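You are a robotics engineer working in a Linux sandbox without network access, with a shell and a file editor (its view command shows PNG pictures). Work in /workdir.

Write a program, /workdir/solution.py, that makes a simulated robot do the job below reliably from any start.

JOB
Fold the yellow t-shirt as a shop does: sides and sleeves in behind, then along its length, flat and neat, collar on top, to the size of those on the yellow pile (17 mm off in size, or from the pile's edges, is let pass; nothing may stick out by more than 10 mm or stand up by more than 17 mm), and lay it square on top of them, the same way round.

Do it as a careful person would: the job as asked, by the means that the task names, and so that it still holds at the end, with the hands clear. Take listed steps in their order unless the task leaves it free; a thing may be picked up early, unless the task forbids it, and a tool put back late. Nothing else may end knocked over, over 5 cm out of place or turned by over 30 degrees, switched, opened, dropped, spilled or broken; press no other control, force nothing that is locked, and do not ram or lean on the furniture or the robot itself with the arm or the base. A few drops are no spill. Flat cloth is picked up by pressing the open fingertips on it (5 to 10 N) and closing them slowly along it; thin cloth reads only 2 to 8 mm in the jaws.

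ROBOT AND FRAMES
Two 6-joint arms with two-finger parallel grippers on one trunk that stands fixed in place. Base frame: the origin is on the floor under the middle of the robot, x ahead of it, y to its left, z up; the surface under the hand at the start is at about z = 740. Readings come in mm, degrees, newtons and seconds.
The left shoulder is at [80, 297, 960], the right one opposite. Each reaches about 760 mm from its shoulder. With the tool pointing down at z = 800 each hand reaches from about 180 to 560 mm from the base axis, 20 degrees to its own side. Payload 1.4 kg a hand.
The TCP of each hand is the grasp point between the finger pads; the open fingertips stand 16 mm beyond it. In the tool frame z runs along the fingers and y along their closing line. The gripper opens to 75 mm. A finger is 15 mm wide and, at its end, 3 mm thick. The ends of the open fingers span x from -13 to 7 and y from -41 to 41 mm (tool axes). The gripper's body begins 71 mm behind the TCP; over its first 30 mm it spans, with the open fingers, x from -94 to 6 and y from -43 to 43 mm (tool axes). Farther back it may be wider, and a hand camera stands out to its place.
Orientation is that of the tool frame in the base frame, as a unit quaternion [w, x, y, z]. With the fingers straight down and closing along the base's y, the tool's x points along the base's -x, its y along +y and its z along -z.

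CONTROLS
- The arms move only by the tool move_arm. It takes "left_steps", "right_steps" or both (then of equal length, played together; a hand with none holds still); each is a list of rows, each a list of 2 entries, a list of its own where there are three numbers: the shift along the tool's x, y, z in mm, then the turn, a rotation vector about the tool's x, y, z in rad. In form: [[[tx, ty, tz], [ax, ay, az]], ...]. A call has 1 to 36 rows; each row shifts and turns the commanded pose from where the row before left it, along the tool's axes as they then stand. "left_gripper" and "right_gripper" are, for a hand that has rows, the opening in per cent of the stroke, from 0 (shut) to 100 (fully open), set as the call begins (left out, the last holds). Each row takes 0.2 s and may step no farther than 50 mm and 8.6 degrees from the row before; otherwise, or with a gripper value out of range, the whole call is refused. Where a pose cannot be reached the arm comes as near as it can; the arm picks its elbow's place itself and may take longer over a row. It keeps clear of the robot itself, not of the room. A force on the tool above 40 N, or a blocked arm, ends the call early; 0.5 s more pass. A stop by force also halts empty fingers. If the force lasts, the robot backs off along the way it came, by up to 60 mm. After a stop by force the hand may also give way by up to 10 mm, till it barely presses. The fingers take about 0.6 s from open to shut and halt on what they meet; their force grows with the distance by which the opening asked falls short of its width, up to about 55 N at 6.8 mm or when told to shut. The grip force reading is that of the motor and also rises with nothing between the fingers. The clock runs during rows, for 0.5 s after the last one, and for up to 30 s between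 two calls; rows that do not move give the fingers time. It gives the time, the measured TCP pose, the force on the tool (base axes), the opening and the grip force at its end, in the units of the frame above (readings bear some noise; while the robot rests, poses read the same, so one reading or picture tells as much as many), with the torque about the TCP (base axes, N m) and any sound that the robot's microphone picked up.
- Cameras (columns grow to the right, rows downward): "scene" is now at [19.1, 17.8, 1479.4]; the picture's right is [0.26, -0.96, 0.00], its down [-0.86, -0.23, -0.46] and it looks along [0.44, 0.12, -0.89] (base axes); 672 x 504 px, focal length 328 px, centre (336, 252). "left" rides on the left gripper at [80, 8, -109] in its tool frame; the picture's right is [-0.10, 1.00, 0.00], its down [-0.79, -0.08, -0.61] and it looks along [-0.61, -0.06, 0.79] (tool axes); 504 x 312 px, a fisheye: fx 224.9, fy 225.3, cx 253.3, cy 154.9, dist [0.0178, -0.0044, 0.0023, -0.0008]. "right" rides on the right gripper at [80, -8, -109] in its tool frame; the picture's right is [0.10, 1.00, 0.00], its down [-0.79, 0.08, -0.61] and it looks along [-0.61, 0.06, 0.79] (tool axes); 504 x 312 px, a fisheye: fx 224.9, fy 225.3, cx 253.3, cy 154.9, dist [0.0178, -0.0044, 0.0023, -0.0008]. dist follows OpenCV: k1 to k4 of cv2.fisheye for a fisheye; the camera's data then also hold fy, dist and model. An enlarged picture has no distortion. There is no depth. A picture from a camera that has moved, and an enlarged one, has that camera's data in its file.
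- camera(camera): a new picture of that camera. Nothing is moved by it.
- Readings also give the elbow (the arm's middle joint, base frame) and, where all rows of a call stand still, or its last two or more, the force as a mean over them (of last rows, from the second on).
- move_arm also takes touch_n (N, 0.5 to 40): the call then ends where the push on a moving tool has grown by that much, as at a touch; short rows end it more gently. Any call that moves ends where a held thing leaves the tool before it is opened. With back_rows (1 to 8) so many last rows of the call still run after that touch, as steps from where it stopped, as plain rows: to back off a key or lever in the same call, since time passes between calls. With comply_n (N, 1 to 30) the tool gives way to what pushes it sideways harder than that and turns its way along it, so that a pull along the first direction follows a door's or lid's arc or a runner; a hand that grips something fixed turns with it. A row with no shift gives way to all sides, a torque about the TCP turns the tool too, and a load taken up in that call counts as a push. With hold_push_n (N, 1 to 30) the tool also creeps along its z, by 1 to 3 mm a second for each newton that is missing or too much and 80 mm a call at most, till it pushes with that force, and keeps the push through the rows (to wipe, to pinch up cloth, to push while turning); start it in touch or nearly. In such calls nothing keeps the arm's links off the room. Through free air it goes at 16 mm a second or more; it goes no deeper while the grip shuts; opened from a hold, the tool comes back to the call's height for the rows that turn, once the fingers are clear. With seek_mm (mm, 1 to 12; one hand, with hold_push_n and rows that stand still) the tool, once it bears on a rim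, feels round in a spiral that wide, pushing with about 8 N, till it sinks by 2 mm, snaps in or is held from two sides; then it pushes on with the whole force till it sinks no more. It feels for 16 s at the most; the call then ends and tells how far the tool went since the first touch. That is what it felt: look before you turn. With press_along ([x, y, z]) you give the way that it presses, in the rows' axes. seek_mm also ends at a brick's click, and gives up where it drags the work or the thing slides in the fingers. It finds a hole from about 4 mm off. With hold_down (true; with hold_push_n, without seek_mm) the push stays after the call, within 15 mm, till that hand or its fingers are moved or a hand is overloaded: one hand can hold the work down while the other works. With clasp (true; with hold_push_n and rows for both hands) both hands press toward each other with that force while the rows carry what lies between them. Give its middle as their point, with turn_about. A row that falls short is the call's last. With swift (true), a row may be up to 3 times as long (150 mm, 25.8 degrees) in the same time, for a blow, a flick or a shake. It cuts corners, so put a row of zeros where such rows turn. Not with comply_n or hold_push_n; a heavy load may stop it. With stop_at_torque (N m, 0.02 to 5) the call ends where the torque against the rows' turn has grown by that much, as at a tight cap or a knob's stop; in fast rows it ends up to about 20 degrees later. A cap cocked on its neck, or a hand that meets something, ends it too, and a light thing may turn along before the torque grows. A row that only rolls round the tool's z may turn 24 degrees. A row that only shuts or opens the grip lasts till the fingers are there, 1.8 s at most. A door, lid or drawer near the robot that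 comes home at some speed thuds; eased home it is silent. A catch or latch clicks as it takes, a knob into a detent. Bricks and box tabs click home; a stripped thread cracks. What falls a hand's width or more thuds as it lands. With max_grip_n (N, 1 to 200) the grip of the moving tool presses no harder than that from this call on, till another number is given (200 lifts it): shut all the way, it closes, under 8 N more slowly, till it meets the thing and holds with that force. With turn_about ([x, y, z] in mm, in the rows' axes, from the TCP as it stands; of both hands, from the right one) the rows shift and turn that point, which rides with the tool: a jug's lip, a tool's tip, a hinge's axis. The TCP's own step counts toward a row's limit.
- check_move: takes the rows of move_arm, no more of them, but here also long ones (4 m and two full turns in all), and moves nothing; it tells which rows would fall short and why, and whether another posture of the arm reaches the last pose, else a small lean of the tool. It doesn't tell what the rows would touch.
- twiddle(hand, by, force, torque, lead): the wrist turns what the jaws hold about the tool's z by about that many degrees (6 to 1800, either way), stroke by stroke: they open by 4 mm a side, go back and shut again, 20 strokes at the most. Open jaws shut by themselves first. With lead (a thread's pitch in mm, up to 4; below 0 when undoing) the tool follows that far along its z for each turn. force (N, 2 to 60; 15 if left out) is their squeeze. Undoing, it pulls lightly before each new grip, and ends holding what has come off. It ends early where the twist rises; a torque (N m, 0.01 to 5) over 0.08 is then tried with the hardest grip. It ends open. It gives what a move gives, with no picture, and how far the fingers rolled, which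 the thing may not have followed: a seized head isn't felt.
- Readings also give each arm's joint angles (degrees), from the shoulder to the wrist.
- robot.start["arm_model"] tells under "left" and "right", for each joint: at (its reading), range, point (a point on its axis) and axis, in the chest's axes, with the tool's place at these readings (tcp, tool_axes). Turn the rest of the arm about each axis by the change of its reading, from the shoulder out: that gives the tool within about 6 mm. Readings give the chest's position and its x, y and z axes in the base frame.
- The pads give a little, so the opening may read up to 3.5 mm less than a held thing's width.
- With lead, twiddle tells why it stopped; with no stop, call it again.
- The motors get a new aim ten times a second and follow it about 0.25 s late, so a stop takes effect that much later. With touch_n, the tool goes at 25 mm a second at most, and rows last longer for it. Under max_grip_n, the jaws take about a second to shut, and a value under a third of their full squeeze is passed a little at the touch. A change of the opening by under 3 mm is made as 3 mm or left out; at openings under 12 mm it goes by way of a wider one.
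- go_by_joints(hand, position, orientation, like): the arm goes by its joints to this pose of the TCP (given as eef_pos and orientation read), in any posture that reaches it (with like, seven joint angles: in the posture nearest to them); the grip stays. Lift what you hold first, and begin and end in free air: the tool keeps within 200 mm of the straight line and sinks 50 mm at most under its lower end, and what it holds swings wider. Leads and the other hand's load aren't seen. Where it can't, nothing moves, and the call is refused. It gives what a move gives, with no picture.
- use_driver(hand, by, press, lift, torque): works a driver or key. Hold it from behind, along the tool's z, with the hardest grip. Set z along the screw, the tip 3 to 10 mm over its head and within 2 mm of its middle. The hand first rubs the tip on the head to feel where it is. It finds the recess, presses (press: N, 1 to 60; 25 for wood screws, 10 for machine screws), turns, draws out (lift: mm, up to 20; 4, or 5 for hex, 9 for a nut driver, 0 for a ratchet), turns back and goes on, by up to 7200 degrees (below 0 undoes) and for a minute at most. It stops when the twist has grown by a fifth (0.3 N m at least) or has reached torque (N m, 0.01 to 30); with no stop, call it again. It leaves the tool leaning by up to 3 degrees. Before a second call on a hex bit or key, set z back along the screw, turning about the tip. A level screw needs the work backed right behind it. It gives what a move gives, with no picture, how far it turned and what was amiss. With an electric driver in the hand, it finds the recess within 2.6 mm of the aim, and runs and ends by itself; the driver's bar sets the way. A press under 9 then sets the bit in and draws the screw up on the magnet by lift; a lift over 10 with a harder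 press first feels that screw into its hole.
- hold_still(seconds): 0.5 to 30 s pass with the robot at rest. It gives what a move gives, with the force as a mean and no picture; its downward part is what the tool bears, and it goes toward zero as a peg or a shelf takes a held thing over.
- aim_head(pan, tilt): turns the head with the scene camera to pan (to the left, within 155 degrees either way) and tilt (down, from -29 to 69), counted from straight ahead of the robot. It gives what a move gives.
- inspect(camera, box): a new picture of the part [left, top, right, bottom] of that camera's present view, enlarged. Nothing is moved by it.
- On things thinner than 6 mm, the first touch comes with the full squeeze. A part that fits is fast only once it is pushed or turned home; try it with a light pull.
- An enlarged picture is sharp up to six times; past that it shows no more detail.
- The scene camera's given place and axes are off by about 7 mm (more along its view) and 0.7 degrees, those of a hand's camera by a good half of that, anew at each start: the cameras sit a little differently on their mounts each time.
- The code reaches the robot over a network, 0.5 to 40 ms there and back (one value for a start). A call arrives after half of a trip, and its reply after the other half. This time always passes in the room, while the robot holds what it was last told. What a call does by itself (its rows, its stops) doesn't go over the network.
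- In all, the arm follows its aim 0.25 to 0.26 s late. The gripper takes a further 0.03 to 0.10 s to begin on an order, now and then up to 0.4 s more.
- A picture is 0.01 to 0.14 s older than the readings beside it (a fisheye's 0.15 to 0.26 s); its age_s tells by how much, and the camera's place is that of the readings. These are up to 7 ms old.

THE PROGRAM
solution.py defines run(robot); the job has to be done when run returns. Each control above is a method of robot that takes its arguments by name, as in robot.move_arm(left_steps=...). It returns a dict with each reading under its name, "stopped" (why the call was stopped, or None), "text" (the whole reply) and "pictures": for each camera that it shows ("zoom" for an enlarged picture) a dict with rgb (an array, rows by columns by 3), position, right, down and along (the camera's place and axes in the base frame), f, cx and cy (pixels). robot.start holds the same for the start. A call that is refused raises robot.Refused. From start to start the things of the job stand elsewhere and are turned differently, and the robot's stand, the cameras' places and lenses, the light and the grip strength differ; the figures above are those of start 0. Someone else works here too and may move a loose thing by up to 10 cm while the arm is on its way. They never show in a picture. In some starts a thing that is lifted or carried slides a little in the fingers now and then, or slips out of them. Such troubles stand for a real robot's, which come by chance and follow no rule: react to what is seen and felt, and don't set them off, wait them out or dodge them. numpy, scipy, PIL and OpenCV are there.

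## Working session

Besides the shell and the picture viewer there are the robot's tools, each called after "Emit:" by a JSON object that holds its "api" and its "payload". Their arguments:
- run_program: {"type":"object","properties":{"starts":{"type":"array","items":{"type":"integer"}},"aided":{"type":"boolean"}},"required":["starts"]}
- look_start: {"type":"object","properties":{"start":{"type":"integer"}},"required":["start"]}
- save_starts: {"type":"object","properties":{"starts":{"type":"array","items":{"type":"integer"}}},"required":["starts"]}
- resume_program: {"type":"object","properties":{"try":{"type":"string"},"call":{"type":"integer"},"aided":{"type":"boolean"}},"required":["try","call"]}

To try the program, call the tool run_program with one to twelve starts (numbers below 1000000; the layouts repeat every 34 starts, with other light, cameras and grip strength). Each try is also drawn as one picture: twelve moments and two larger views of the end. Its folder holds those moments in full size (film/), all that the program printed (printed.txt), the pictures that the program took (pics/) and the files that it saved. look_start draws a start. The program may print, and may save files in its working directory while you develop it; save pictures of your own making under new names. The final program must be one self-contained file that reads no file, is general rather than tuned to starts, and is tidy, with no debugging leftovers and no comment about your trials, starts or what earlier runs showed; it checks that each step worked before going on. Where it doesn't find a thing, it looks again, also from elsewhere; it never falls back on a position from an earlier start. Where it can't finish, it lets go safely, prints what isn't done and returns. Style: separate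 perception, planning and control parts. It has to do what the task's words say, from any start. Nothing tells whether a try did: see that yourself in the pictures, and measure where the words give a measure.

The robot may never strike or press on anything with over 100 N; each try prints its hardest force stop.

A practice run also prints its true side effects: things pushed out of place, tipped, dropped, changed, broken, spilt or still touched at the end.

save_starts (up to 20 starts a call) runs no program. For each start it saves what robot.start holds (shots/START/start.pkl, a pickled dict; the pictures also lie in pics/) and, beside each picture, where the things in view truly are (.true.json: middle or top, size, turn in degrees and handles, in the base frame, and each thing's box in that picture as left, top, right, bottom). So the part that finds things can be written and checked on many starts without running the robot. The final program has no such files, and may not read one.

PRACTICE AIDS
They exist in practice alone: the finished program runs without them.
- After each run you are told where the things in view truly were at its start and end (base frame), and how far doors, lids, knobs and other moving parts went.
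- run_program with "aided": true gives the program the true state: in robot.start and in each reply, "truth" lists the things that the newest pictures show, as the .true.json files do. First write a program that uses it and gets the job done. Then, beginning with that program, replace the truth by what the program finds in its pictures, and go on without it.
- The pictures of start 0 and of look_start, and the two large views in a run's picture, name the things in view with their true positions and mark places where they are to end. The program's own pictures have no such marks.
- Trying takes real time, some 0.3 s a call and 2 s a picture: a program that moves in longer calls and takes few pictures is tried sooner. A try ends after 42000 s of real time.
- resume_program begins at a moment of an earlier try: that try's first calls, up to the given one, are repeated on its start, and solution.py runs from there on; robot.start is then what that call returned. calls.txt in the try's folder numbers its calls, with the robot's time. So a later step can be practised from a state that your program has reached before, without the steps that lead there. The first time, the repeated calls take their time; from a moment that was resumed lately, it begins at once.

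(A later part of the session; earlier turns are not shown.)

View /tmp/b.png

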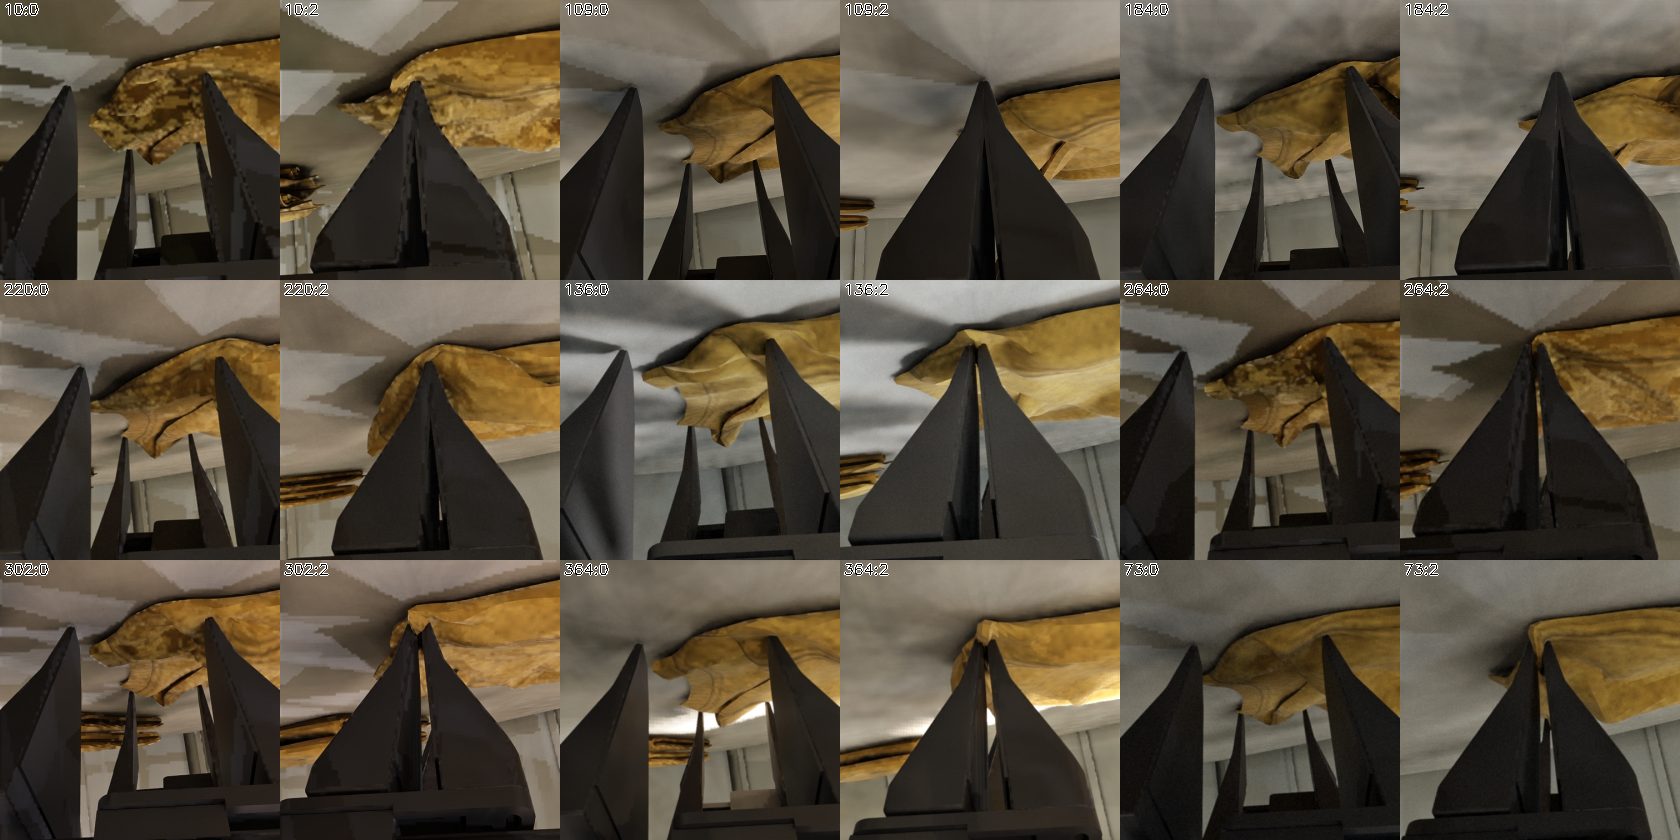

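View /tmp/a.png

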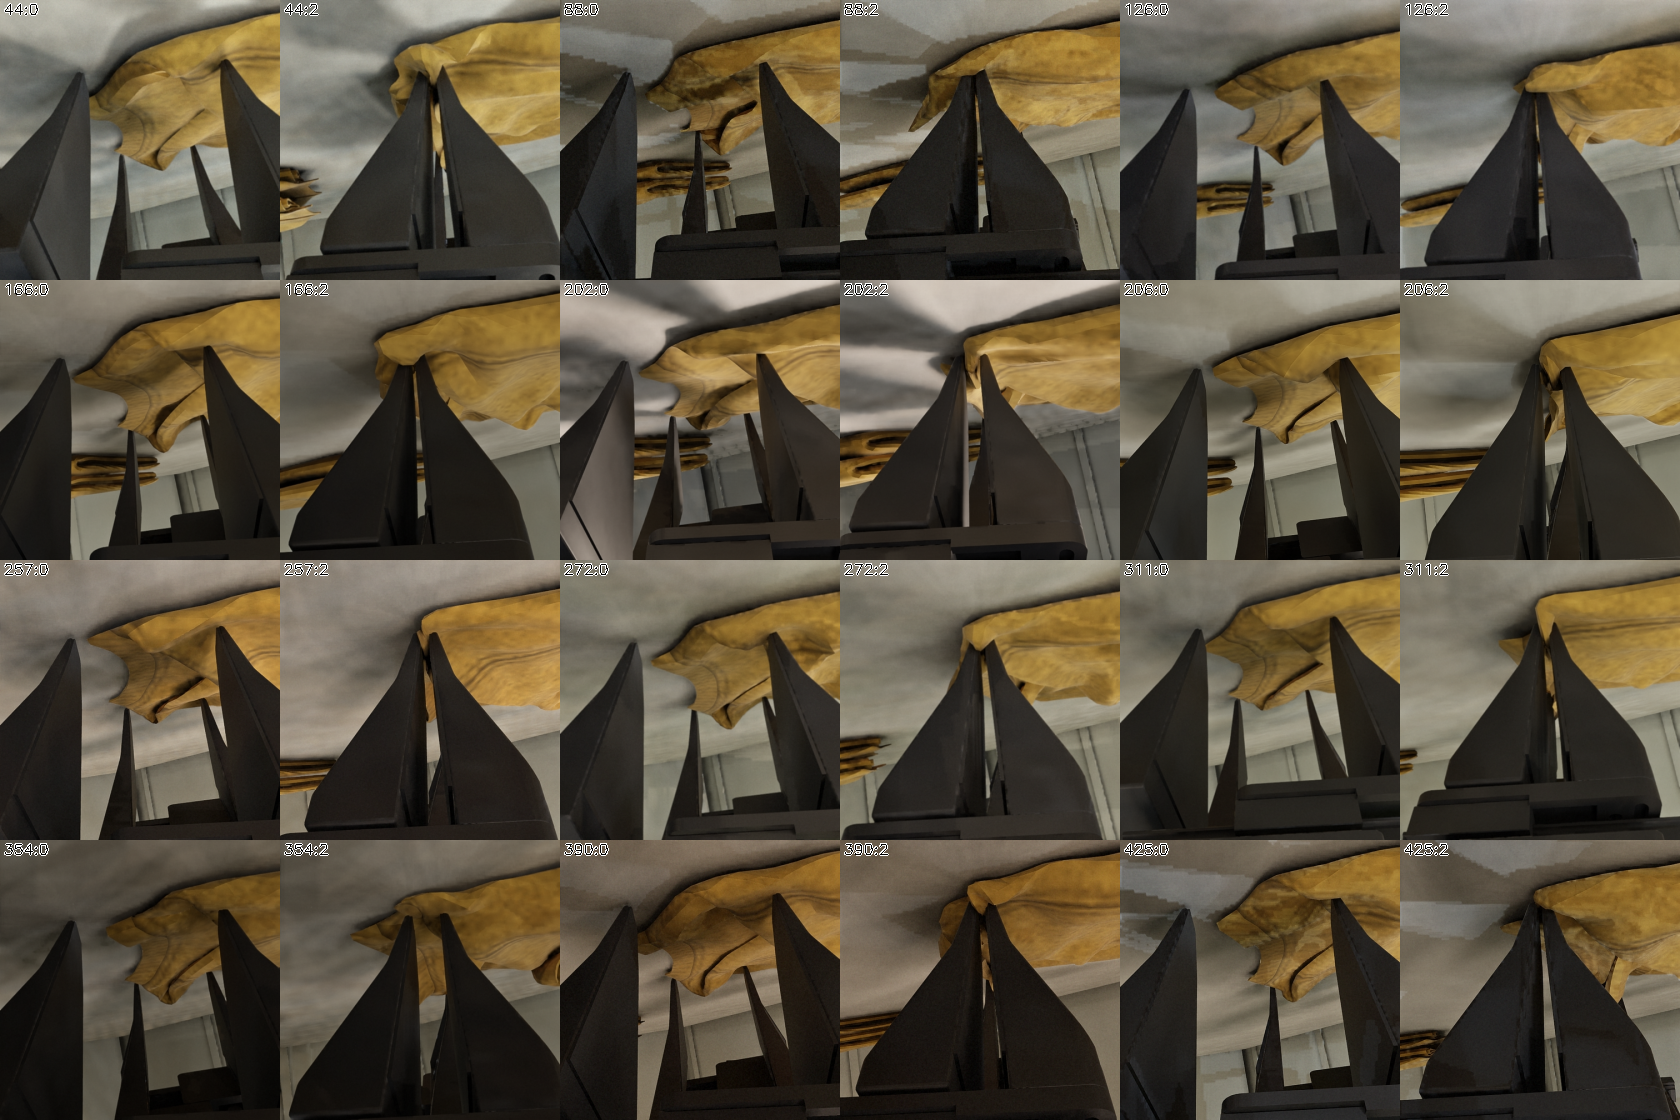

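```bash
cd /workdir/dev; cat t38.py; sed -n 1,30p t37.py; python3 t38.py; cat /tmp/fk.sh; cat fake.py
```

```text
exec(open('/workdir/dev/t37.py').read().split("if __name__")[0])
for s,(x,y,a) in sorted(piles.items(),key=lambda p:p[1][0]):
    T=centred((x,y),a,232); K=centred((420,25),22,232)
    c,at,S=plan_approach(K,T,base); o=f'{s:2d} {x:4.0f} {y:5.0f} {a:4.0f} cost {c:4.1f} at {at} '
    if S is not None:
        u=pull_point(K,S,-55); o+=f'c {S.at(112,0).round()} a {S.angle:.0f} u {u:.0f} R {np.linalg.norm(S.at(u,-55)-base):.0f} gap {clearance(S,T):.0f} min gap {min(clearance(arc_frame(K,S,x),T) for x in np.linspace(0,1,12)):.0f}'
    fr,sl=tow_route(S or K,T,(at+6*np.sign(at-112),-52)); print(o,sl[::13].round(),round(fr[-1].angle-a,1))
exec(open('/workdir/solution.py').read())
import json
piles={11:(409,-442,-17),24:(532,-420,-20)}
for s in range(34):
    t=json.load(open(f'/workdir/shots/{s}/pics/000_scene.true.json'))['things']
    f=[x for x in t if 'folded' in x['name']]
    if f: f=max(f,key=lambda x:x['centre'][2]); piles[s]=(*f['centre'][:2],f['yaw']+90)
base=np.array([60,-300.])
def back(T,g,delta,D):
    r=np.array(g)-(112,0); L=(r@r+6400)/np.linalg.norm(r); beta=bearing(r)
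    hand,a=T.at(*g),T.angle
    for _ in range(20):
        hand=hand-D/20*direction(a+beta+delta); a-=np.degrees(np.sin(np.radians(delta))*D/20/L)
    return Frame(hand-Frame((0,0),a).at(*g),a)
def gap(S,T):
    a=along_outline(rect(S,0,225),8); l=T.local(a)-(112,0); d=np.abs(l)-(114,94); return np.where(d.max(1)<0,d.max(1),np.linalg.norm(np.maximum(d,0),axis=1)).min()
if __name__=='__main__':
  for s,(x,y,a) in sorted(piles.items(),key=lambda p:p[1][0]):
    T=centred((x,y),a,225); out=f'{s:2d} {x:4.0f} {y:5.0f} {a:4.0f} '
    K=centred((420,25),22,225)
    for g,deltas in (((50,-52),(0,-20)),((172,-52),(0,20))):
      for delta in deltas:
        for D in range(150,500,5):
            S=back(T,g,delta,D)
            if gap(S,T)>12: break
        u=pull_point(K,S,-52); c=S.at(112,0)
        out+=f'| D{D} c({c[0]:4.0f},{c[1]:5.0f}) a{S.angle:4.0f} u{u:4.0f} R{np.linalg.norm(S.at(u,-52)-base):4.0f}/{np.linalg.norm(S.at(g[0],-65)-base):4.0f} x{rect(S,0,225)[:,0].min():4.0f}'
    print(out)
14  275  -351    3 cost  0.0 at 50 c [ 526. -134.] a 3 u 147 R 516 gap 43 min gap 43 [-0.  0.  0.  0.] 0.0
26  308  -332   14 cost  0.0 at 50 c [513. -71.] a 14 u 148 R 534 gap 43 min gap 43 [-0.  0.  0.  0.] 0.0
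 7  309  -401  -27 cost  1.2 at 50 c [ 605. -344.] a -27 u 159 R 574 gap 16 min gap 16 [-0. -0.  0. -0.] -0.0
21  310  -425  -20 cost  0.5 at 50 c [ 601. -301.] a 0 u 137 R 569 gap 44 min gap 36 [-12. -10. -10.  -9.] 0.0
28  313  -513    6 cost  0.0 at 50 c [ 552. -283.] a 6 u 127 R 514 gap 43 min gap 43 [ 0.  0. -0. -0.] 0.0
10  317  -292   30 cost -1.7 at 50  [ 31.   7.  -4. -10.] -0.0
13  319  -362   -2 cost  0.5 at 50 c [ 588. -168.] a -2 u 159 R 578 gap 43 min gap 43 [ 0.  0. -0. -0.] 0.0
33  321  -425  -24 cost  1.6 at 50 c [ 603. -331.] a -5 u 139 R 572 gap 26 min gap 17 [-12. -10. -10.  -9.] 0.0
 6  324  -461   28 cost  0.0 at 50 c [ 460. -158.] a 28 u 97 R 422 gap 43 min gap 43 [0. 0. 0. 0.] 0.0
22  328  -383    3 cost  0.0 at 50 c [ 579. -166.] a 3 u 151 R 567 gap 43 min gap 43 [-0.  0. -0.  0.] 0.0
29  337  -453   -1 cost  0.3 at 50 c [ 603. -254.] a -1 u 144 R 574 gap 43 min gap 43 [-0.  0.  0. -0.] 0.0
25  354  -352  -14 cost  3.2 at 50 c [ 604. -184.] a 26 u 128 R 587 gap 41 min gap 25 [-23. -20. -19. -18.] 0.0
15  363  -464   18 cost  0.0 at 50 c [ 549. -189.] a 18 u 126 R 523 gap 43 min gap 43 [ 0.  0. -0.  0.] -0.0
23  363  -329    2 cost  2.0 at 50 c [557. -99.] a 42 u 116 R 561 gap 41 min gap 21 [-23. -20. -19. -18.] 0.0
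31  364  -472   26 cost  0.0 at 50 c [ 510. -174.] a 26 u 111 R 480 gap 43 min gap 43 [ 0. -0. -0.  0.] 0.0
12  365  -348  -20 cost  4.9 at 50 c [ 631. -207.] a 20 u 135 R 613 gap 41 min gap 20 [-23. -20. -19. -18.] 0.0
 0  367  -370   20 cost  0.0 at 50 c [544. -89.] a 20 u 142 R 557 gap 43 min gap 43 [ 0. -0. -0. -0.] 0.0
 9  368  -305   12 cost  1.7 at 50 c [549. -45.] a 32 u 142 R 588 gap 44 min gap 24 [-12. -10. -10.  -9.] 0.0
 3  370  -378    6 cost  0.6 at 50 c [ 577. -139.] a 26 u 131 R 571 gap 44 min gap 34 [-12. -10. -10.  -9.] 0.0
 5  370  -526  -18 cost  4.7 at 50 c [ 615. -394.] a 19 u 118 R 595 gap 18 min gap 14 [-23. -20. -19. -18.] 0.0
17  371  -486   28 cost  0.0 at 50 c [ 507. -183.] a 28 u 108 R 474 gap 43 min gap 43 [0. 0. 0. 0.] -0.0
 1  373  -417    1 cost  1.2 at 50 c [ 600. -197.] a 21 u 131 R 580 gap 44 min gap 36 [-12. -10. -10.  -9.] 0.0
19  380  -452  -28 cost  7.9 at 50 c [ 651. -359.] a 10 u 131 R 629 gap 27 min gap 17 [-23. -20. -19. -18.] 0.0
 8  395  -349    0 cost  3.8 at 50 c [ 597. -126.] a 40 u 122 R 596 gap 41 min gap 23 [-23. -20. -19. -18.] 0.0
18  396  -285    4 cost  6.9 at 50 c [628. -77.] a 4 u 160 R 643 gap 24 min gap 16 [-0. -0.  0. -0.] -0.0
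 2  404  -302  -13 cost  9.1 at 50 c [ 682. -173.] a -13 u 160 R 660 gap 20 min gap 13 [ 0.  0.  0. -0.] -0.0
27  406  -446    0 cost  3.0 at 50 c [ 608. -223.] a 40 u 112 R 584 gap 41 min gap 32 [-23. -20. -19. -18.] 0.0
11  409  -442  -17 cost  8.9 at 50 c [ 658. -299.] a 21 u 127 R 633 gap 27 min gap 16 [-23. -20. -19. -18.] 0.0
 4  422  -376   16 cost  1.9 at 50 c [ 577. -123.] a 35 u 124 R 576 gap 26 min gap 17 [-12. -10. -10.  -9.] 0.0
32  452  -307  -12 cost  9.5 at 158 c [290. -63.] a -12 u 65 R 259 gap 17 min gap 17 [0. 0. 0. 0.] 0.0
16  479  -476   14 cost  6.0 at 50 c [ 616. -234.] a 51 u 104 R 594 gap 18 min gap 15 [-23. -20. -19. -18.] 0.0
30  484  -344  -20 cost  6.2 at 158 c [343. -48.] a -20 u 120 R 336 gap 41 min gap 41 [-0.  0.  0.  0.] -0.0
20  526  -349  -16 cost  5.0 at 158 c [365. -64.] a -16 u 126 R 352 gap 41 min gap 41 [-0. -0.  0.  0.] -0.0
24  532  -420  -20 cost  4.0 at 158 c [ 391. -124.] a -20 u 133 R 352 gap 41 min gap 41 [-0.  0. -0. -0.] 0.0
#!/bin/sh
cd /workdir/dev
for s in "$@"; do echo "== $s"; python3 fake.py $s 2>&1 | tail -3; grep -E "hard|drag at|PLAN|stage at|travel|SHORT|^[0-9]:" /tmp/fake_start$s/log.txt | sed -E 's/^([0-9]:).*/\1/' | cut -c1-200; done
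"""dry run: perfect arms, still pictures"""
import sys,os,pickle,json,numpy as np
os.makedirs('/tmp/fake_start'+sys.argv[1],exist_ok=True); os.chdir('/tmp/fake_start'+sys.argv[1]); open('log.txt','w')
exec(open('/workdir/solution.py').read())
s=int(sys.argv[1])%34
class R:
    class Refused(Exception): pass
    def __init__(self):
        self.start=pickle.load(open(f'/workdir/shots/{s}/start.pkl','rb')); self.r=dict(self.start); self.r['stopped']=None
        self.r['truth']=json.load(open(f'/workdir/shots/{s}/pics/000_scene.true.json'))['things']
        self.C={h:Chain(self.start,h) for h in HANDS}; self.q={h:self.C[h].zero.copy() for h in HANDS}; self.cmd={h:(self.C[h].tcp,self.C[h].tool) for h in HANDS}
    def aim_head(self,**k): return self.r
    def hold_still(self,**k): return self.r
    def camera(self,camera): return self.r
    def inspect(self,camera,box): return dict(self.r,pictures={'zoom':self.r['pictures']['scene']})
    def move_arm(self,**k):
        self.n=getattr(self,"n",0)+1
        for h in HANDS:
            if h+'_steps' not in k: continue
            assert len(k[h+'_steps'])<=36
            for sh,tu in k[h+'_steps']:
                assert np.linalg.norm(sh)<=50 and np.linalg.norm(tu)<=.15
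                p,T=self.cmd[h]; self.cmd[h]=p,T=p+T@sh,T@Rot.from_rotvec(tu).as_matrix()
                for _ in range(4):
                    a,A,pts,ax=self.C[h].forward(self.q[h]); Jm=np.vstack([cross(ax,a-pts).T,ax.T*100])
                    self.q[h]=self.q[h]+np.linalg.solve(Jm.T@Jm+np.eye(6),Jm.T@np.r_[p-a,100*Rot.from_matrix(T@A.T).as_rotvec()])
            a,A,_,_=self.C[h].forward(self.q[h]); d=np.degrees(self.q[h])
            self.r[h+'_joint angles']=[d[0],d[1],0,*d[2:]]; self.r[h+'_eef_pos']=a; x=Rot.from_matrix(A).as_quat(); self.r[h+'_orientation']=[x[3],*x[:3]]
            if h+'_gripper' in k: self.r[h+'_opening']=max(k[h+'_gripper']*.75,2.5)
            n=len(k[h+'_steps'])
        self.r['t']+=n*.2+.5
        return dict(self.r)
FRICTION=FRICTION*0
Arm.learn_place=lambda *a,**k:True; Arm.learn_fingers=lambda *a,**k:None

_n=[0]; _S=Shape
class Shape:
    share=1.;strain=0.
    def __init__(self,edge,frame,outline): self.frame=frame
    def at(self,u,v): return self.frame.at(u,v)
def side_edge(view,mask,frame,side,r): u=np.arange(*r,dtype=float); return u,np.full(len(u),90.*side)
def square_up(view,mask,frame,length): _n[0]=length; return frame
def end_edge(view,mask,frame,end,r): v=np.arange(*r,dtype=float); return v,np.full(len(v),float(_n[0]) if end>0 else 0.)
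def fit_box(view,mask,frame): return frame,229,189
View.blob=lambda self,near,z=None: self.grid.fill(near)>0
_r=R(); _t=_r.r['truth']; _Q=[centred(_t[1]['centre'][:2],_t[1]['yaw']+90,229) if len(_t)>1 else centred((409,-442),-17,229)]
find_pile=lambda view,other:(_Q[0],1.0)
Job.press=lambda self,goals,*a,**k: self.m.glide([goals])
follow_edges=lambda view,mask,model,guess,*a:(guess,1.0)
class Print:
    def __init__(self,*a): pass
    def find(self,camera,guess,z): return guess,1.0
os.environ["FAKE"]="1"
run(_r); print('t',_r.r['t'])
```

```bash
cd /workdir/dev; python3 t39.py 025 | cut -c1-170 | head -150; sed -n '/^5:/,$p' ../runs/025_start44/log.txt | cut -c1-200
```

```text
== _start44
  pile [ 317. -292.   30.] seen [ 2. -0.] -0.5 moved [0. 0. 0.]
  5 top 785 shift [19.   6.7] -1.7 end 231 [  5. -98.] [223. -81.] [195.  94.] [ 8. 97.]
    stage at 131 got 133 span 38 turn 10 to [351.4 -39.2] 29.5
  7 top 779 shift [-1.   0.5] 2.9 end 230 [ 11. -96.] [217. -91.] [200.  96.] [ 8. 99.]
    drag at 50 grip [ 43.6 -53. ] span 337 turn -3 slip [-2.1 -1.7 -1.4 -1.2 -1. ] end 0.0 T [ 220.5 -347. ] 29.5
  a top 870 tip [81. 60.] 836 [52. 40.] [216.   9.] [240. 162.] [ 49. 196.] [851. 742. 753. 762.]
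    TRAIL [-4.4 -1.5] -22.2 share 0.50 planned 1.1
  b top 872 tip [2. 2.] 836 [-24. -19.] [130. -58.] [175. 123.] [-18. 144.] [849. 764. 755. 771.]
  c top 851 tip [-59. -47.] 816 [-82. -69.] [105. -98.] [123.  92.] [-74. 110.] [827. 774. 792. 786.]
  d top 833 tip [-67. -52.] 798 [-90. -73.] [ 106. -100.] [119.  88.] [-78. 109.] [809. 774. 795. 789.]
  d top 815 tip [-67. -52.] 798 [-92. -80.] [ 106. -100.] [120.  89.] [-77. 110.] [783. 769. 794. 786.]
== _start88
  pile [ 526. -349.  -16.] seen [10. -7.] -1.4 moved [ 0. -1.  0.]
  5 top 786 shift [15.9 -3.3] 2.8 end 229 [  7. -80.] [215. -53.] [186. 100.] [-5. 92.]
    stage at 139 got 137 span 127 turn -42 to [275.5 -37.3] -17.4
  7 top 784 shift [-1.  16.3] 2.2 end 224 [ -1. -89.] [207. -69.] [187.  88.] [-5. 83.]
    drag at 158 grip [162.5 -42. ] span 351 turn -2 slip [-30.7 -13.   -1.1   6.7  11.5] end 0.0 T [ 428.4 -326. ] -17.4
  a top 866 tip [-85.  62.] 833 [-190.   14.] [-19.  63.] [-29. 162.] [-225.  182.] [764. 836. 769. 770.]
    TRAIL [10.9 11.3] 23.1 share 0.52 planned -10.2
  b top 868 tip [-17.  -4.] 835 [-134.  -33.] [ 37. -10.] [ 35. 120.] [-156.  136.] [769. 852. 794. 755.]
  c top 846 tip [ 50. -48.] 812 [-95. -74.] [102. -52.] [95. 91.] [-104.  100.] [797. 825. 803. 800.]
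  d top 838 tip [ 61. -51.] 799 [-91. -75.] [114. -52.] [96. 94.] [-101.   96.] [799. 811. 800. 806.]
  d top 834 tip [ 61. -51.] 799 [-92. -75.] [121. -46.] [96. 98.] [-103.   97.] [799. 794. 794. 802.]
== start126
  pile [ 535. -418.  -25.] seen [-1. -7.] -0.8 moved [ 3. -7.  2.]
  5 top 790 shift [11.9 -7. ] 6.5 end 225 [ 15. -93.] [221. -79.] [198.  84.] [ 2. 82.]
    stage at 155 got 150 span 176 turn -54 to [324.4 -69.2] -25.8
  7 top 788 shift [-4.   5.8] 2.0 end 222 [ 13. -88.] [212. -90.] [197.  88.] [ 9. 94.]
    drag at 158 grip [165.7 -47. ] span 339 turn -2 slip [-19.5  -8.3  -1.    3.8   6.9] end 0.0 T [ 432.7 -376.7] -25.8
  a top 879 tip [-88.  64.] 837 [-198.   13.] [-51.  32.] [-26. 158.] [-220.  192.] [773. 861. 753. 758.]
    TRAIL [ 14.  -16.4] -0.1 share 0.60 planned -6.0
  b top 879 tip [-18.  -4.] 837 [-130.  -35.] [ 21. -33.] [ 33. 109.] [-156.  141.] [767. 861. 752. 766.]
  c top 853 tip [ 43. -52.] 812 [-97. -74.] [ 83. -79.] [80. 97.] [-105.  108.] [793. 836. 785. 805.]
  d top 839 tip [ 55. -55.] 797 [-91. -78.] [ 97. -80.] [83. 99.] [-101.  102.] [793. 821. 784. 811.]
  d top 829 tip [ 55. -55.] 797 [-91. -78.] [105. -87.] [83. 99.] [-101.  102.] [793. 800. 784. 811.]
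== start166
  pile [ 484. -344.  -20.] seen [13.  5.] -1.1 moved [ 0. -1. -1.]
  5 top 782 shift [ 18.9 -13.9] 7.9 end 234 [ -4. -83.] [210. -73.] [192.  91.] [-4. 96.]
    stage at 144 got 139 span 131 turn -48 to [259.6  -5.5] -21.1
  7 top 786 shift [-0.   5.1] 3.2 end 229 [ -4. -96.] [199. -99.] [197.  73.] [-0. 84.]
    drag at 158 grip [162.1 -44. ] span 339 turn -3 slip [-23.1 -10.2  -1.6   4.    7.6] end 0.0 T [ 393.5 -303.5] -21.1
  a top 873 tip [-78.  81.] 838 [-182.   21.] [-15.  68.] [-21. 173.] [-219.  196.] [754. 845. 753. 769.]
    TRAIL [6.7 0.1] 10.6 share 0.64 planned -6.5
  b top 873 tip [-10.  13.] 838 [-135.  -28.] [ 36. -14.] [ 36. 133.] [-158.  150.] [765. 850. 762. 767.]
  c top 851 tip [ 50. -32.] 815 [-104.  -61.] [ 99. -52.] [ 83. 111.] [-109.  120.] [795. 827. 782. 798.]
  d top 838 tip [ 63. -40.] 801 [-98. -66.] [114. -58.] [ 89. 109.] [-100.  111.] [796. 813. 784. 809.]
  d top 830 tip [ 63. -40.] 801 [-98. -66.] [103. -70.] [ 89. 110.] [-101.  112.] [796. 780. 781. 807.]
== start202
  pile [ 452. -307.  -12.] seen [-11.   5.] 0.6 moved [ 22. -17.   0.]
  5 top 779 shift [25.   0.9] -0.8 end 234 [ 12. -99.] [233. -69.] [214.  83.] [ 6. 86.]
    stage at 49 got 50 span 197 turn -33 to [169.3 -35.2] -11.4
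  7 top 778 shift [12.   8.5] 1.8 end 218 [   8. -100.] [221. -67.] [196.  91.] [-13.  81.]
    drag at 158 grip [161. -25.] span 336 turn -2 slip [-64.9 -31.9  -5.5  14.5  25.7] end -4.2 T [ 337.4 -278.4] -11.4
  a top 874 tip [-130.   55.] 838 [-227.    8.] [-83.   7.] [-48. 136.] [-246.  188.] [746. 851. 766. 756.]
    TRAIL [-5.9 -3.2] 11.4 share 0.45 planned -24.5
  b top 876 tip [-48.  -3.] 838 [-134.  -56.] [  6. -42.] [-10. 111.] [-203.  102.] [754. 852. 780. 755.]
  c top 851 tip [ 24. -18.] 811 [-101.  -69.] [ 87. -47.] [ 39. 102.] [-150.   86.] [773. 824. 773. 767.]
  d top 835 tip [ 41. -21.] 796 [-88. -76.] [105. -46.] [ 48. 103.] [-141.   83.] [777. 809. 771. 782.]
  d top 829 tip [ 41. -21.] 796 [-89. -77.] [107. -46.] [ 47. 103.] [-142.   84.] [776. 789. 769. 776.]
== start206
  pile [ 404. -302.  -13.] seen [  4. -12.] -0.4 moved [0. 0. 0.]
  5 top 784 shift [ 7.9 20. ] -6.2 end 245 [  33. -101.] [236. -39.] [203.  98.] [-5. 76.]
    stage at 160 got 153 span 330 turn -29 to [ 570.7 -160.6] -13.4
  7 top 785 shift [ 3.  19.9] -2.4 end 259 [  30. -101.] [228. -53.] [201.  92.] [-7. 77.]
    drag at 50 grip [ 38.4 -68. ] span 329 turn 2 slip [-12.8  -4.5   1.1   4.9   7.3] end 0.0 T [ 280.8 -285.2] -13.4
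  a top 861 tip [47. 51.] 834 [17. 63.] [194. -10.] [221. 144.] [ 79. 213.] [844. 771. 767. 749.]
    TRAIL [ 2.4 -9.7] -10.3 share 0.63 planned -6.4
  b top 862 tip [-28. -15.] 836 [-56.  -4.] [143. -34.] [144. 135.] [-64. 128.] [845. 785. 761. 773.]
  c top 839 tip [-77. -71.] 815 [-102.  -62.] [105. -74.] [ 89. 106.] [-121.   84.] [824. 783. 805. 792.]
  d top 823 tip [-84. -80.] 799 [-105.  -75.] [105. -73.] [ 80. 105.] [-130.   74.] [810. 783. 807. 791.]
  d top 817 tip [-84. -80.] 799 [-95. -93.] [103. -74.] [ 78. 103.] [-132.   73.] [802. 783. 807. 789.]
== start257
  pile [ 380. -452.  -28.] seen [-4.  3.] -0.2 moved [-3.  0. -1.]
  5 top 781 shift [10.9 -2.2] 4.0 end 221 [  4. -89.] [215. -79.] [220.  64.] [14. 88.]
    stage at 131 got 138 span 450 turn -15 to [ 545.8 -377.3] 9.7
  7 top 780 shift [16.2 34.5] -12.0 end 221 [  6. -90.] [212. -90.] [222.  63.] [16. 87.]
    drag at 50 grip [ 34.7 -49. ] span 330 turn -26 slip [ 16.5   0.2 -12.6 -22.2 -27.4] end -0.0 T [ 282.  -396.1] -28.2
  a top 851 tip [85. 29.] 829 [53.  1.] [234.  10.] [224. 169.] [ 16. 140.] [831. 758. 754. 764.]
    TRAIL [ 1.7 -3.2] -14.8 share 0.89 planned 24.9
  b top 862 tip [  8. -25.] 837 [-18. -50.] [162. -63.] [180.  96.] [-24. 102.] [842. 754. 761. 791.]
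  c top 843 tip [-70. -43.] 817 [-98. -63.] [ 101. -111.] [112.  84.] [-71.  90.] [823. 784. 788. 792.]
  d top 825 tip [-72. -48.] 798 [-100.  -67.] [ 102. -110.] [112.  84.] [-72.  89.] [805. 782. 788. 793.]
  d top 821 tip [-72. -48.] 798 [-98. -70.] [ 102. -110.] [112.  84.] [-72.  91.] [793. 782. 788. 791.]
== start272
  pile [ 367. -370.   20.] seen [-10.   2.] 0.8 moved [ 0. -1.  1.]
  5 top 780 shift [ 6.  -2.4] 2.9 end 232 [ 22. -96.] [231. -78.] [219.  79.] [17. 96.]
    stage at 140 got 144 span 158 turn -3 to [ 427.3 -127.7] 20.8
  7 top 778 shift [ 8.9 13.2] 1.8 end 225 [ 21. -97.] [228. -93.] [221.  73.] [19. 94.]
    drag at 50 grip [ 45.3 -53. ] span 350 turn -2 slip [-0.8 -0.8 -0.8 -0.9 -0.9] end -0.0 T [ 253.8 -411.1] 20.8
  a top 870 tip [68. 69.] 835 [39. 56.] [198. -17.] [235. 143.] [ 36. 192.] [850. 776. 752. 755.]
    TRAIL [ -6.4 -15.6] -14.2 share 0.77 planned 0.9
  b top 872 tip [-5.  6.] 836 [-30. -16.] [154. -42.] [164. 119.] [-27. 141.] [853. 791. 748. 765.]
  c top 848 tip [-65. -46.] 812 [-89. -67.] [103. -89.] [114.  84.] [-88. 107.] [829. 790. 798. 789.]
  d top 836 tip [-74. -52.] 800 [-99. -73.] [ 99. -91.] [109.  82.] [-94. 105.] [816. 791. 799. 790.]
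  d top 819 tip [-74. -52.] 800 [-98. -83.] [102. -89.] [109.  82.] [-93. 106.] [794. 796. 799. 790.]
== start311
  pile [ 370. -526.  -18.] seen [ 12. -17.] -0.5 moved [0. 0. 0.]
  5 top 777 shift [11.   2.5] 0.7 end 229 [  5. -77.] [225. -66.] [212. 102.] [  5. 112.]
    stage at 131 got 127 span 520 turn -23 to [ 530.3 -430.6] -0.2
  7 top 787 shift [27.4 32.7] -5.6 end 231 [ 10. -78.] [209. -69.] [202. 107.] [ -6. 110.]
    drag at 50 grip [ 58.9 -58. ] span 332 turn -13 slip [-35.8 -18.3  -6.5   1.3   6.3] end 0.0 T [ 268.6 -509.6] -18.5
  a top 862 tip [92. 64.] 838 [54. 51.] [216.  43.] [239. 191.] [ 31. 205.] [844. 742. 752. 755.]
    TRAIL [17.8 -8.7] 4.2 share 0.71 planned -4.7
  b top 857 tip [19. -4.] 836 [-20. -12.] [141. -23.] [158. 157.] [-48. 147.] [833. 759. 754. 759.]
  c top 829 tip [-24. -65.] 808 [-61. -71.] [131. -61.] [114. 122.] [-88. 107.] [814. 771. 790. 796.]
  d top 818 tip [-38. -71.] 795 [-74. -77.] [126. -70.] [110. 114.] [-94. 104.] [802. 777. 797. 797.]
  d top 818 tip [-38. -71.] 795 [-76. -75.] [126. -70.] [110. 114.] [-95. 105.] [801. 776. 795. 795.]
== start354
  pile [ 275. -351.    3.] seen [  1. -16.] -0.6 moved [0. 0. 0.]
  5 top 814 shift [ 18.1 -44.2] 3.7 end 233 [ 28. -67.] [216. -67.] [216.  92.] [-37.  84.]
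    stage at 146 got 142 span 182 turn -23 to [ 420.1 -156.8] 2.4
  7 top 811 shift [-5. 32.] -3.0 end 240 [ 34. -73.] [223. -63.] [214.  95.] [-34.  88.]
    drag at 50 grip [ 47.8 -43. ] span 359 turn 3 slip [ 30.9  12.9   1.2  -6.3 -10.9] end -0.0 T [ 159.4 -371.5] 2.4
  a top 847 tip [89. 40.] 835 [60. 48.] [239.  -2.] [248. 156.] [  8. 170.] [824. 751. 751. 793.]
    TRAIL [ 7.8 -7.4] -15.4 share 0.75 planned 9.9
  b top 853 tip [ 10. -18.] 838 [-15.  -2.] [160. -55.] [192. 101.] [-36. 137.] [837. 752. 751. 799.]
  c top 849 tip [-58. -53.] 814 [-81. -35.] [111. -93.] [146.  63.] [-106.   99.] [811. 777. 765. 821.]
  d top 841 tip [-68. -57.] 799 [-90. -37.] [106. -97.] [142.  61.] [-109.   96.] [797. 781. 769. 820.]
  d top 843 tip [-68. -57.] 799 [-80. -62.] [106. -97.] [142.  61.] [-109.  101.] [797. 781. 769. 818.]
== start390
  pile [ 478. -476.   14.] seen [-1. -3.] 0.4 moved [1. 0. 0.]
  5 top 782 shift [11.  -0.5] 0.6 end 230 [ 12. -95.] [223. -87.] [209.  85.] [ 8. 92.]
    stage at 102 got 107 span 323 turn 30 to [ 546.8 -323.1] 51.0
  7 top 782 shift [34.5 46.3] -16.9 end 223 [ 22. -95.] [ 210. -100.] [207.  85.] [ 9. 92.]
    drag at 50 grip [ 40.6 -58. ] span 319 turn -20 slip [  1.8  -5.  -10.  -13.4 -15.6] end 0.0 T [ 372.1 -506.6] 14.4
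  a top 864 tip [82. 45.] 832 [59. 31.] [193. -11.] [233. 177.] [ 31. 177.] [833. 752. 752. 775.]
    TRAIL [ -0.8 -14.1] -24.8 share 0.45 planned 14.7
  b top 868 tip [  9. -17.] 837 [-14. -28.] [139. -73.] [178. 108.] [-16. 132.] [837. 770. 748. 784.]
  c top 847 tip [-53. -65.] 814 [-74. -74.] [ 104. -111.] [128.  80.] [-69.  90.] [817. 772. 790. 800.]
  d top 832 tip [-73. -57.] 799 [-93. -67.] [  92. -118.] [125.  71.] [-72. 101.] [804. 778. 793. 809.]
  d top 819 tip [-73. -57.] 799 [-97. -78.] [  92. -117.] [126.  71.] [-71. 100.] [793. 776. 792. 810.]
== start425
  pile [ 371. -486.   28.] seen [ -0. -14.] 0.4 moved [-3. -9. -4.]
  5 top 790 shift [ 11.  -13.1] 7.3 end 227 [  6. -87.] [218. -89.] [221.  52.] [ 7. 87.]
    stage at 108 got 112 span 232 turn -4 to [ 416.5 -245.5] 28.4
  7 top 789 shift [13.  20.5] -7.0 end 226 [ 10. -89.] [212. -90.] [204.  77.] [ 6. 93.]
    drag at 50 grip [ 46. -51.] span 349 turn 7 slip [9.  5.5 3.2 1.8 0.9] end -0.0 T [ 279.7 -550.9] 28.4
  a top 865 tip [79. 58.] 835 [43. 55.] [158. -27.] [255. 109.] [ 69. 199.] [839. 749. 757. 761.]
    TRAIL [ 5.9 -0.5] -32.6 share 0.57 planned -1.2
  b top 871 tip [ 3. -4.] 838 [-30.  -8.] [164. -58.] [186.  63.] [ 10. 148.] [847. 779. 751. 774.]
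  c top 849 tip [-54. -60.] 810 [-87. -57.] [ 113. -116.] [137.  44.] [-23. 105.] [819. 777. 758. 803.]
  d top 839 tip [-66. -64.] 801 [-97. -62.] [ 109. -121.] [134.  40.] [-29. 101.] [810. 782. 766. 805.]
  d top 825 tip [-66. -64.] 801 [-101.  -62.] [ 110. -120.] [133.  39.] [-28. 102.] [801. 776. 765. 804.]
5: at [311.6 -15.9] 19.5 shift [19.   6.7] -1.7 left [93. 95. 93. 92. 91. 89. 88. 88. 85.] right [-96. -95. -92. -91. -91. -90. -89. -87. -86.] end 231 [174. 228. 230. 225. 218. 214. 211. 210. 219. 20
  TRUTH top 785 own [[459, 78, 749], [480, 21, 755], [431, 85, 766], [447, 45, 747]] neck [512, 64, 742] corners [[287, 78, 745], [349, -107, 748], [549, -18, 754], [464, 138, 770]]
  SLAB [317, -292, 771] 30 tilt 0
  SLAB [323, -287, 750] 27 tilt 0
PILE [ 318.7 -291.5] 29.5 share 1.00
PLAN cost 0.0 at 50 (array([448.9,  15.9]), 29)
  right sees: change [ 0.5 -1.  -3.7] [-0.8 -0.2  0.4] share 0.27 n 154 surprise 6
[press 7] t=150.2 real=4130 gap=384
    r tip=[461.8 -42.9 744.7] e=[ 2.3 -1.   4.4] h/l/t=19/8/14 F=[1.8 0.4 8.9] o=53.7
[shut] t=152.4 real=4336 gap=379
    r tip=[458.8 -33.3 742.5] e=[ 1.7 -3.6  1.4] h/l/t=19/8/13 F=[-3.5 -2.   8.9] o=6.3
  got [133.  -65.4] edge -89.0 at 130.8249836585928
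  stage at 131 got 133 span 38 turn 10 to [351.4 -39.2] 29.5
[staged] t=154.0 real=4492 gap=389
    r tip=[496.  -18.4 758. ] e=[ 3.7 -0.2  2. ] h/l/t=29/15/18 F=[-4.1 -0.6  0.2] o=6.3
  TRUTH top 779 own [[474, 87, 749], [507, 32, 755], [446, 87, 764], [469, 52, 746]] neck [532, 78, 742] corners [[304, 48, 745], [411, -115, 747], [582, 0, 748], [468, 149, 755]]
  SLAB [317, -292, 771] 30 tilt 0
  SLAB [323, -287, 750] 27 tilt 0
7: at [350.3 -39.3] 32.3 shift [-1.   0.5] 2.9 left [95. 94. 94. 94. 94. 92. 90. 90. 89.] right [-89. -96. -94. -94. -91. -92. -90. -90. -89.] end 230 [221. 226. 232. 220. 216. 212. 212. 213. 222. 211
  right sees: change [ 1.7 -1.8 -2.8] [-0.8 -0.4  0.3] share 0.47 n 256 surprise 5
[press 7] t=177.9 real=5121 gap=392
    r tip=[433.2 -80.2 742.2] e=[-1.5 -1.1  2. ] h/l/t=32/8/14 F=[0.8 0.9 8. ] o=54.0
[shut] t=180.1 real=5312 gap=385
    r tip=[430.  -72.5 740.8] e=[ 4.3 -4.1  2.3] h/l/t=31/8/13 F=[3.3 0.2 7.6] o=7.5
  got [ 49.6 -70.7] edge -94.0 at 50
  drag at 50 grip [ 43.6 -53. ] span 337 turn -3 slip [-2.1 -1.7 -1.4 -1.2 -1. ] end 0.0 T [ 220.5 -347. ] 29.5
[a] t=183.1 real=5580 gap=478
    r tip=[ 357.1 -199.5  836.4] e=[-2.3 -2.5 -3.6] h/l/t=30/13/40 F=[ 3.7  0.2 -2. ] o=6.6
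  TRUTH top 870 own [[433, -92, 749], [445, -152, 769], [406, -86, 762], [422, -126, 753]] neck [479, -124, 742] corners [[261, -98, 762], [342, -231, 851], [499, -176, 742], [444, -32, 753]]
  SLAB [317, -292, 771] 30 tilt 0
  SLAB [323, -287, 750] 27 tilt 0
  TRAIL [-4.4 -1.5] -22.2 share 0.50 planned 1.1
[b] t=184.9 real=5776 gap=525
    r tip=[ 317.6 -289.4  836.2] e=[-2.8 -0.3 -3.8] h/l/t=30/14/40 F=[ 1.8  0.3 -0.3] o=6.6
  TRUTH top 872 own [[396, -157, 757], [414, -214, 791], [371, -146, 778], [386, -183, 781]] neck [442, -188, 749] corners [[229, -176, 771], [306, -320, 849], [458, -277, 764], [407, -98, 755]]
  SLAB [317, -292, 771] 30 tilt 0
  SLAB [323, -287, 750] 27 tilt 0
  PRINT b [82.5 49.8] -3.4 score 0.81 grip in it [ 33.4 -52.3] planned 0.5
[c] t=186.6 real=5940 gap=530
    r tip=[ 289.7 -362.2  815.8] e=[ 0.4 -1.6 -0.2] h/l/t=30/14/39 F=[0.1 0.3 1.2] o=6.6
  TRUTH top 851 own [[372, -209, 791], [393, -273, 796], [346, -209, 799], [363, -244, 786]] neck [426, -235, 767] corners [[198, -234, 786], [281, -393, 827], [457, -324, 774], [378, -151, 792]]
  SLAB [317, -292, 771] 30 tilt 0
  SLAB [323, -287, 750] 27 tilt 0
  PRINT c [22.9  6.3] -2.1 score 0.90 grip in it [ 31.9 -56.8] planned 0.0
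[d] t=187.7 real=6063 gap=530
    r tip=[ 285.  -370.6  797.8] e=[ 0.7 -0.1 -1.2] h/l/t=30/15/40 F=[1.1 0.  0.8] o=6.6
  TRUTH top 833 own [[369, -213, 791], [392, -277, 795], [344, -214, 800], [361, -247, 786]] neck [426, -237, 770] corners [[195, -237, 789], [276, -400, 809], [459, -325, 774], [376, -156, 795]]
  SLAB [317, -292, 771] 30 tilt 0
  SLAB [323, -287, 750] 27 tilt 0
  PRINT d [16.8  2.5] -4.9 score 0.93 grip in it [ 32.7 -62. ] planned 0.0
  TRUTH top 815 own [[370, -212, 791], [393, -277, 794], [344, -213, 800], [361, -247, 786]] neck [426, -237, 769] corners [[195, -235, 786], [277, -407, 783], [459, -325, 769], [376, -155, 794]]
  SLAB [317, -292, 771] 30 tilt 0
  SLAB [323, -287, 750] 27 tilt 0
  PRINT end [17.2  4. ] -6.6 score 0.95
[end] t=206.9 real=6288 gap=456
    l tip=[150.7 541.2 998.6] e=[ 0.7  1.2 -1.4] h/l/t=69/10/-0 F=[0.  1.  1.1] o=68.4
    r tip=[  90.1 -545.1 1009.1] e=[ 0.1 -5.1  9.1] h/l/t=-82/11/-0 F=[ 0.5 -2.2  1.6] o=75.0
```

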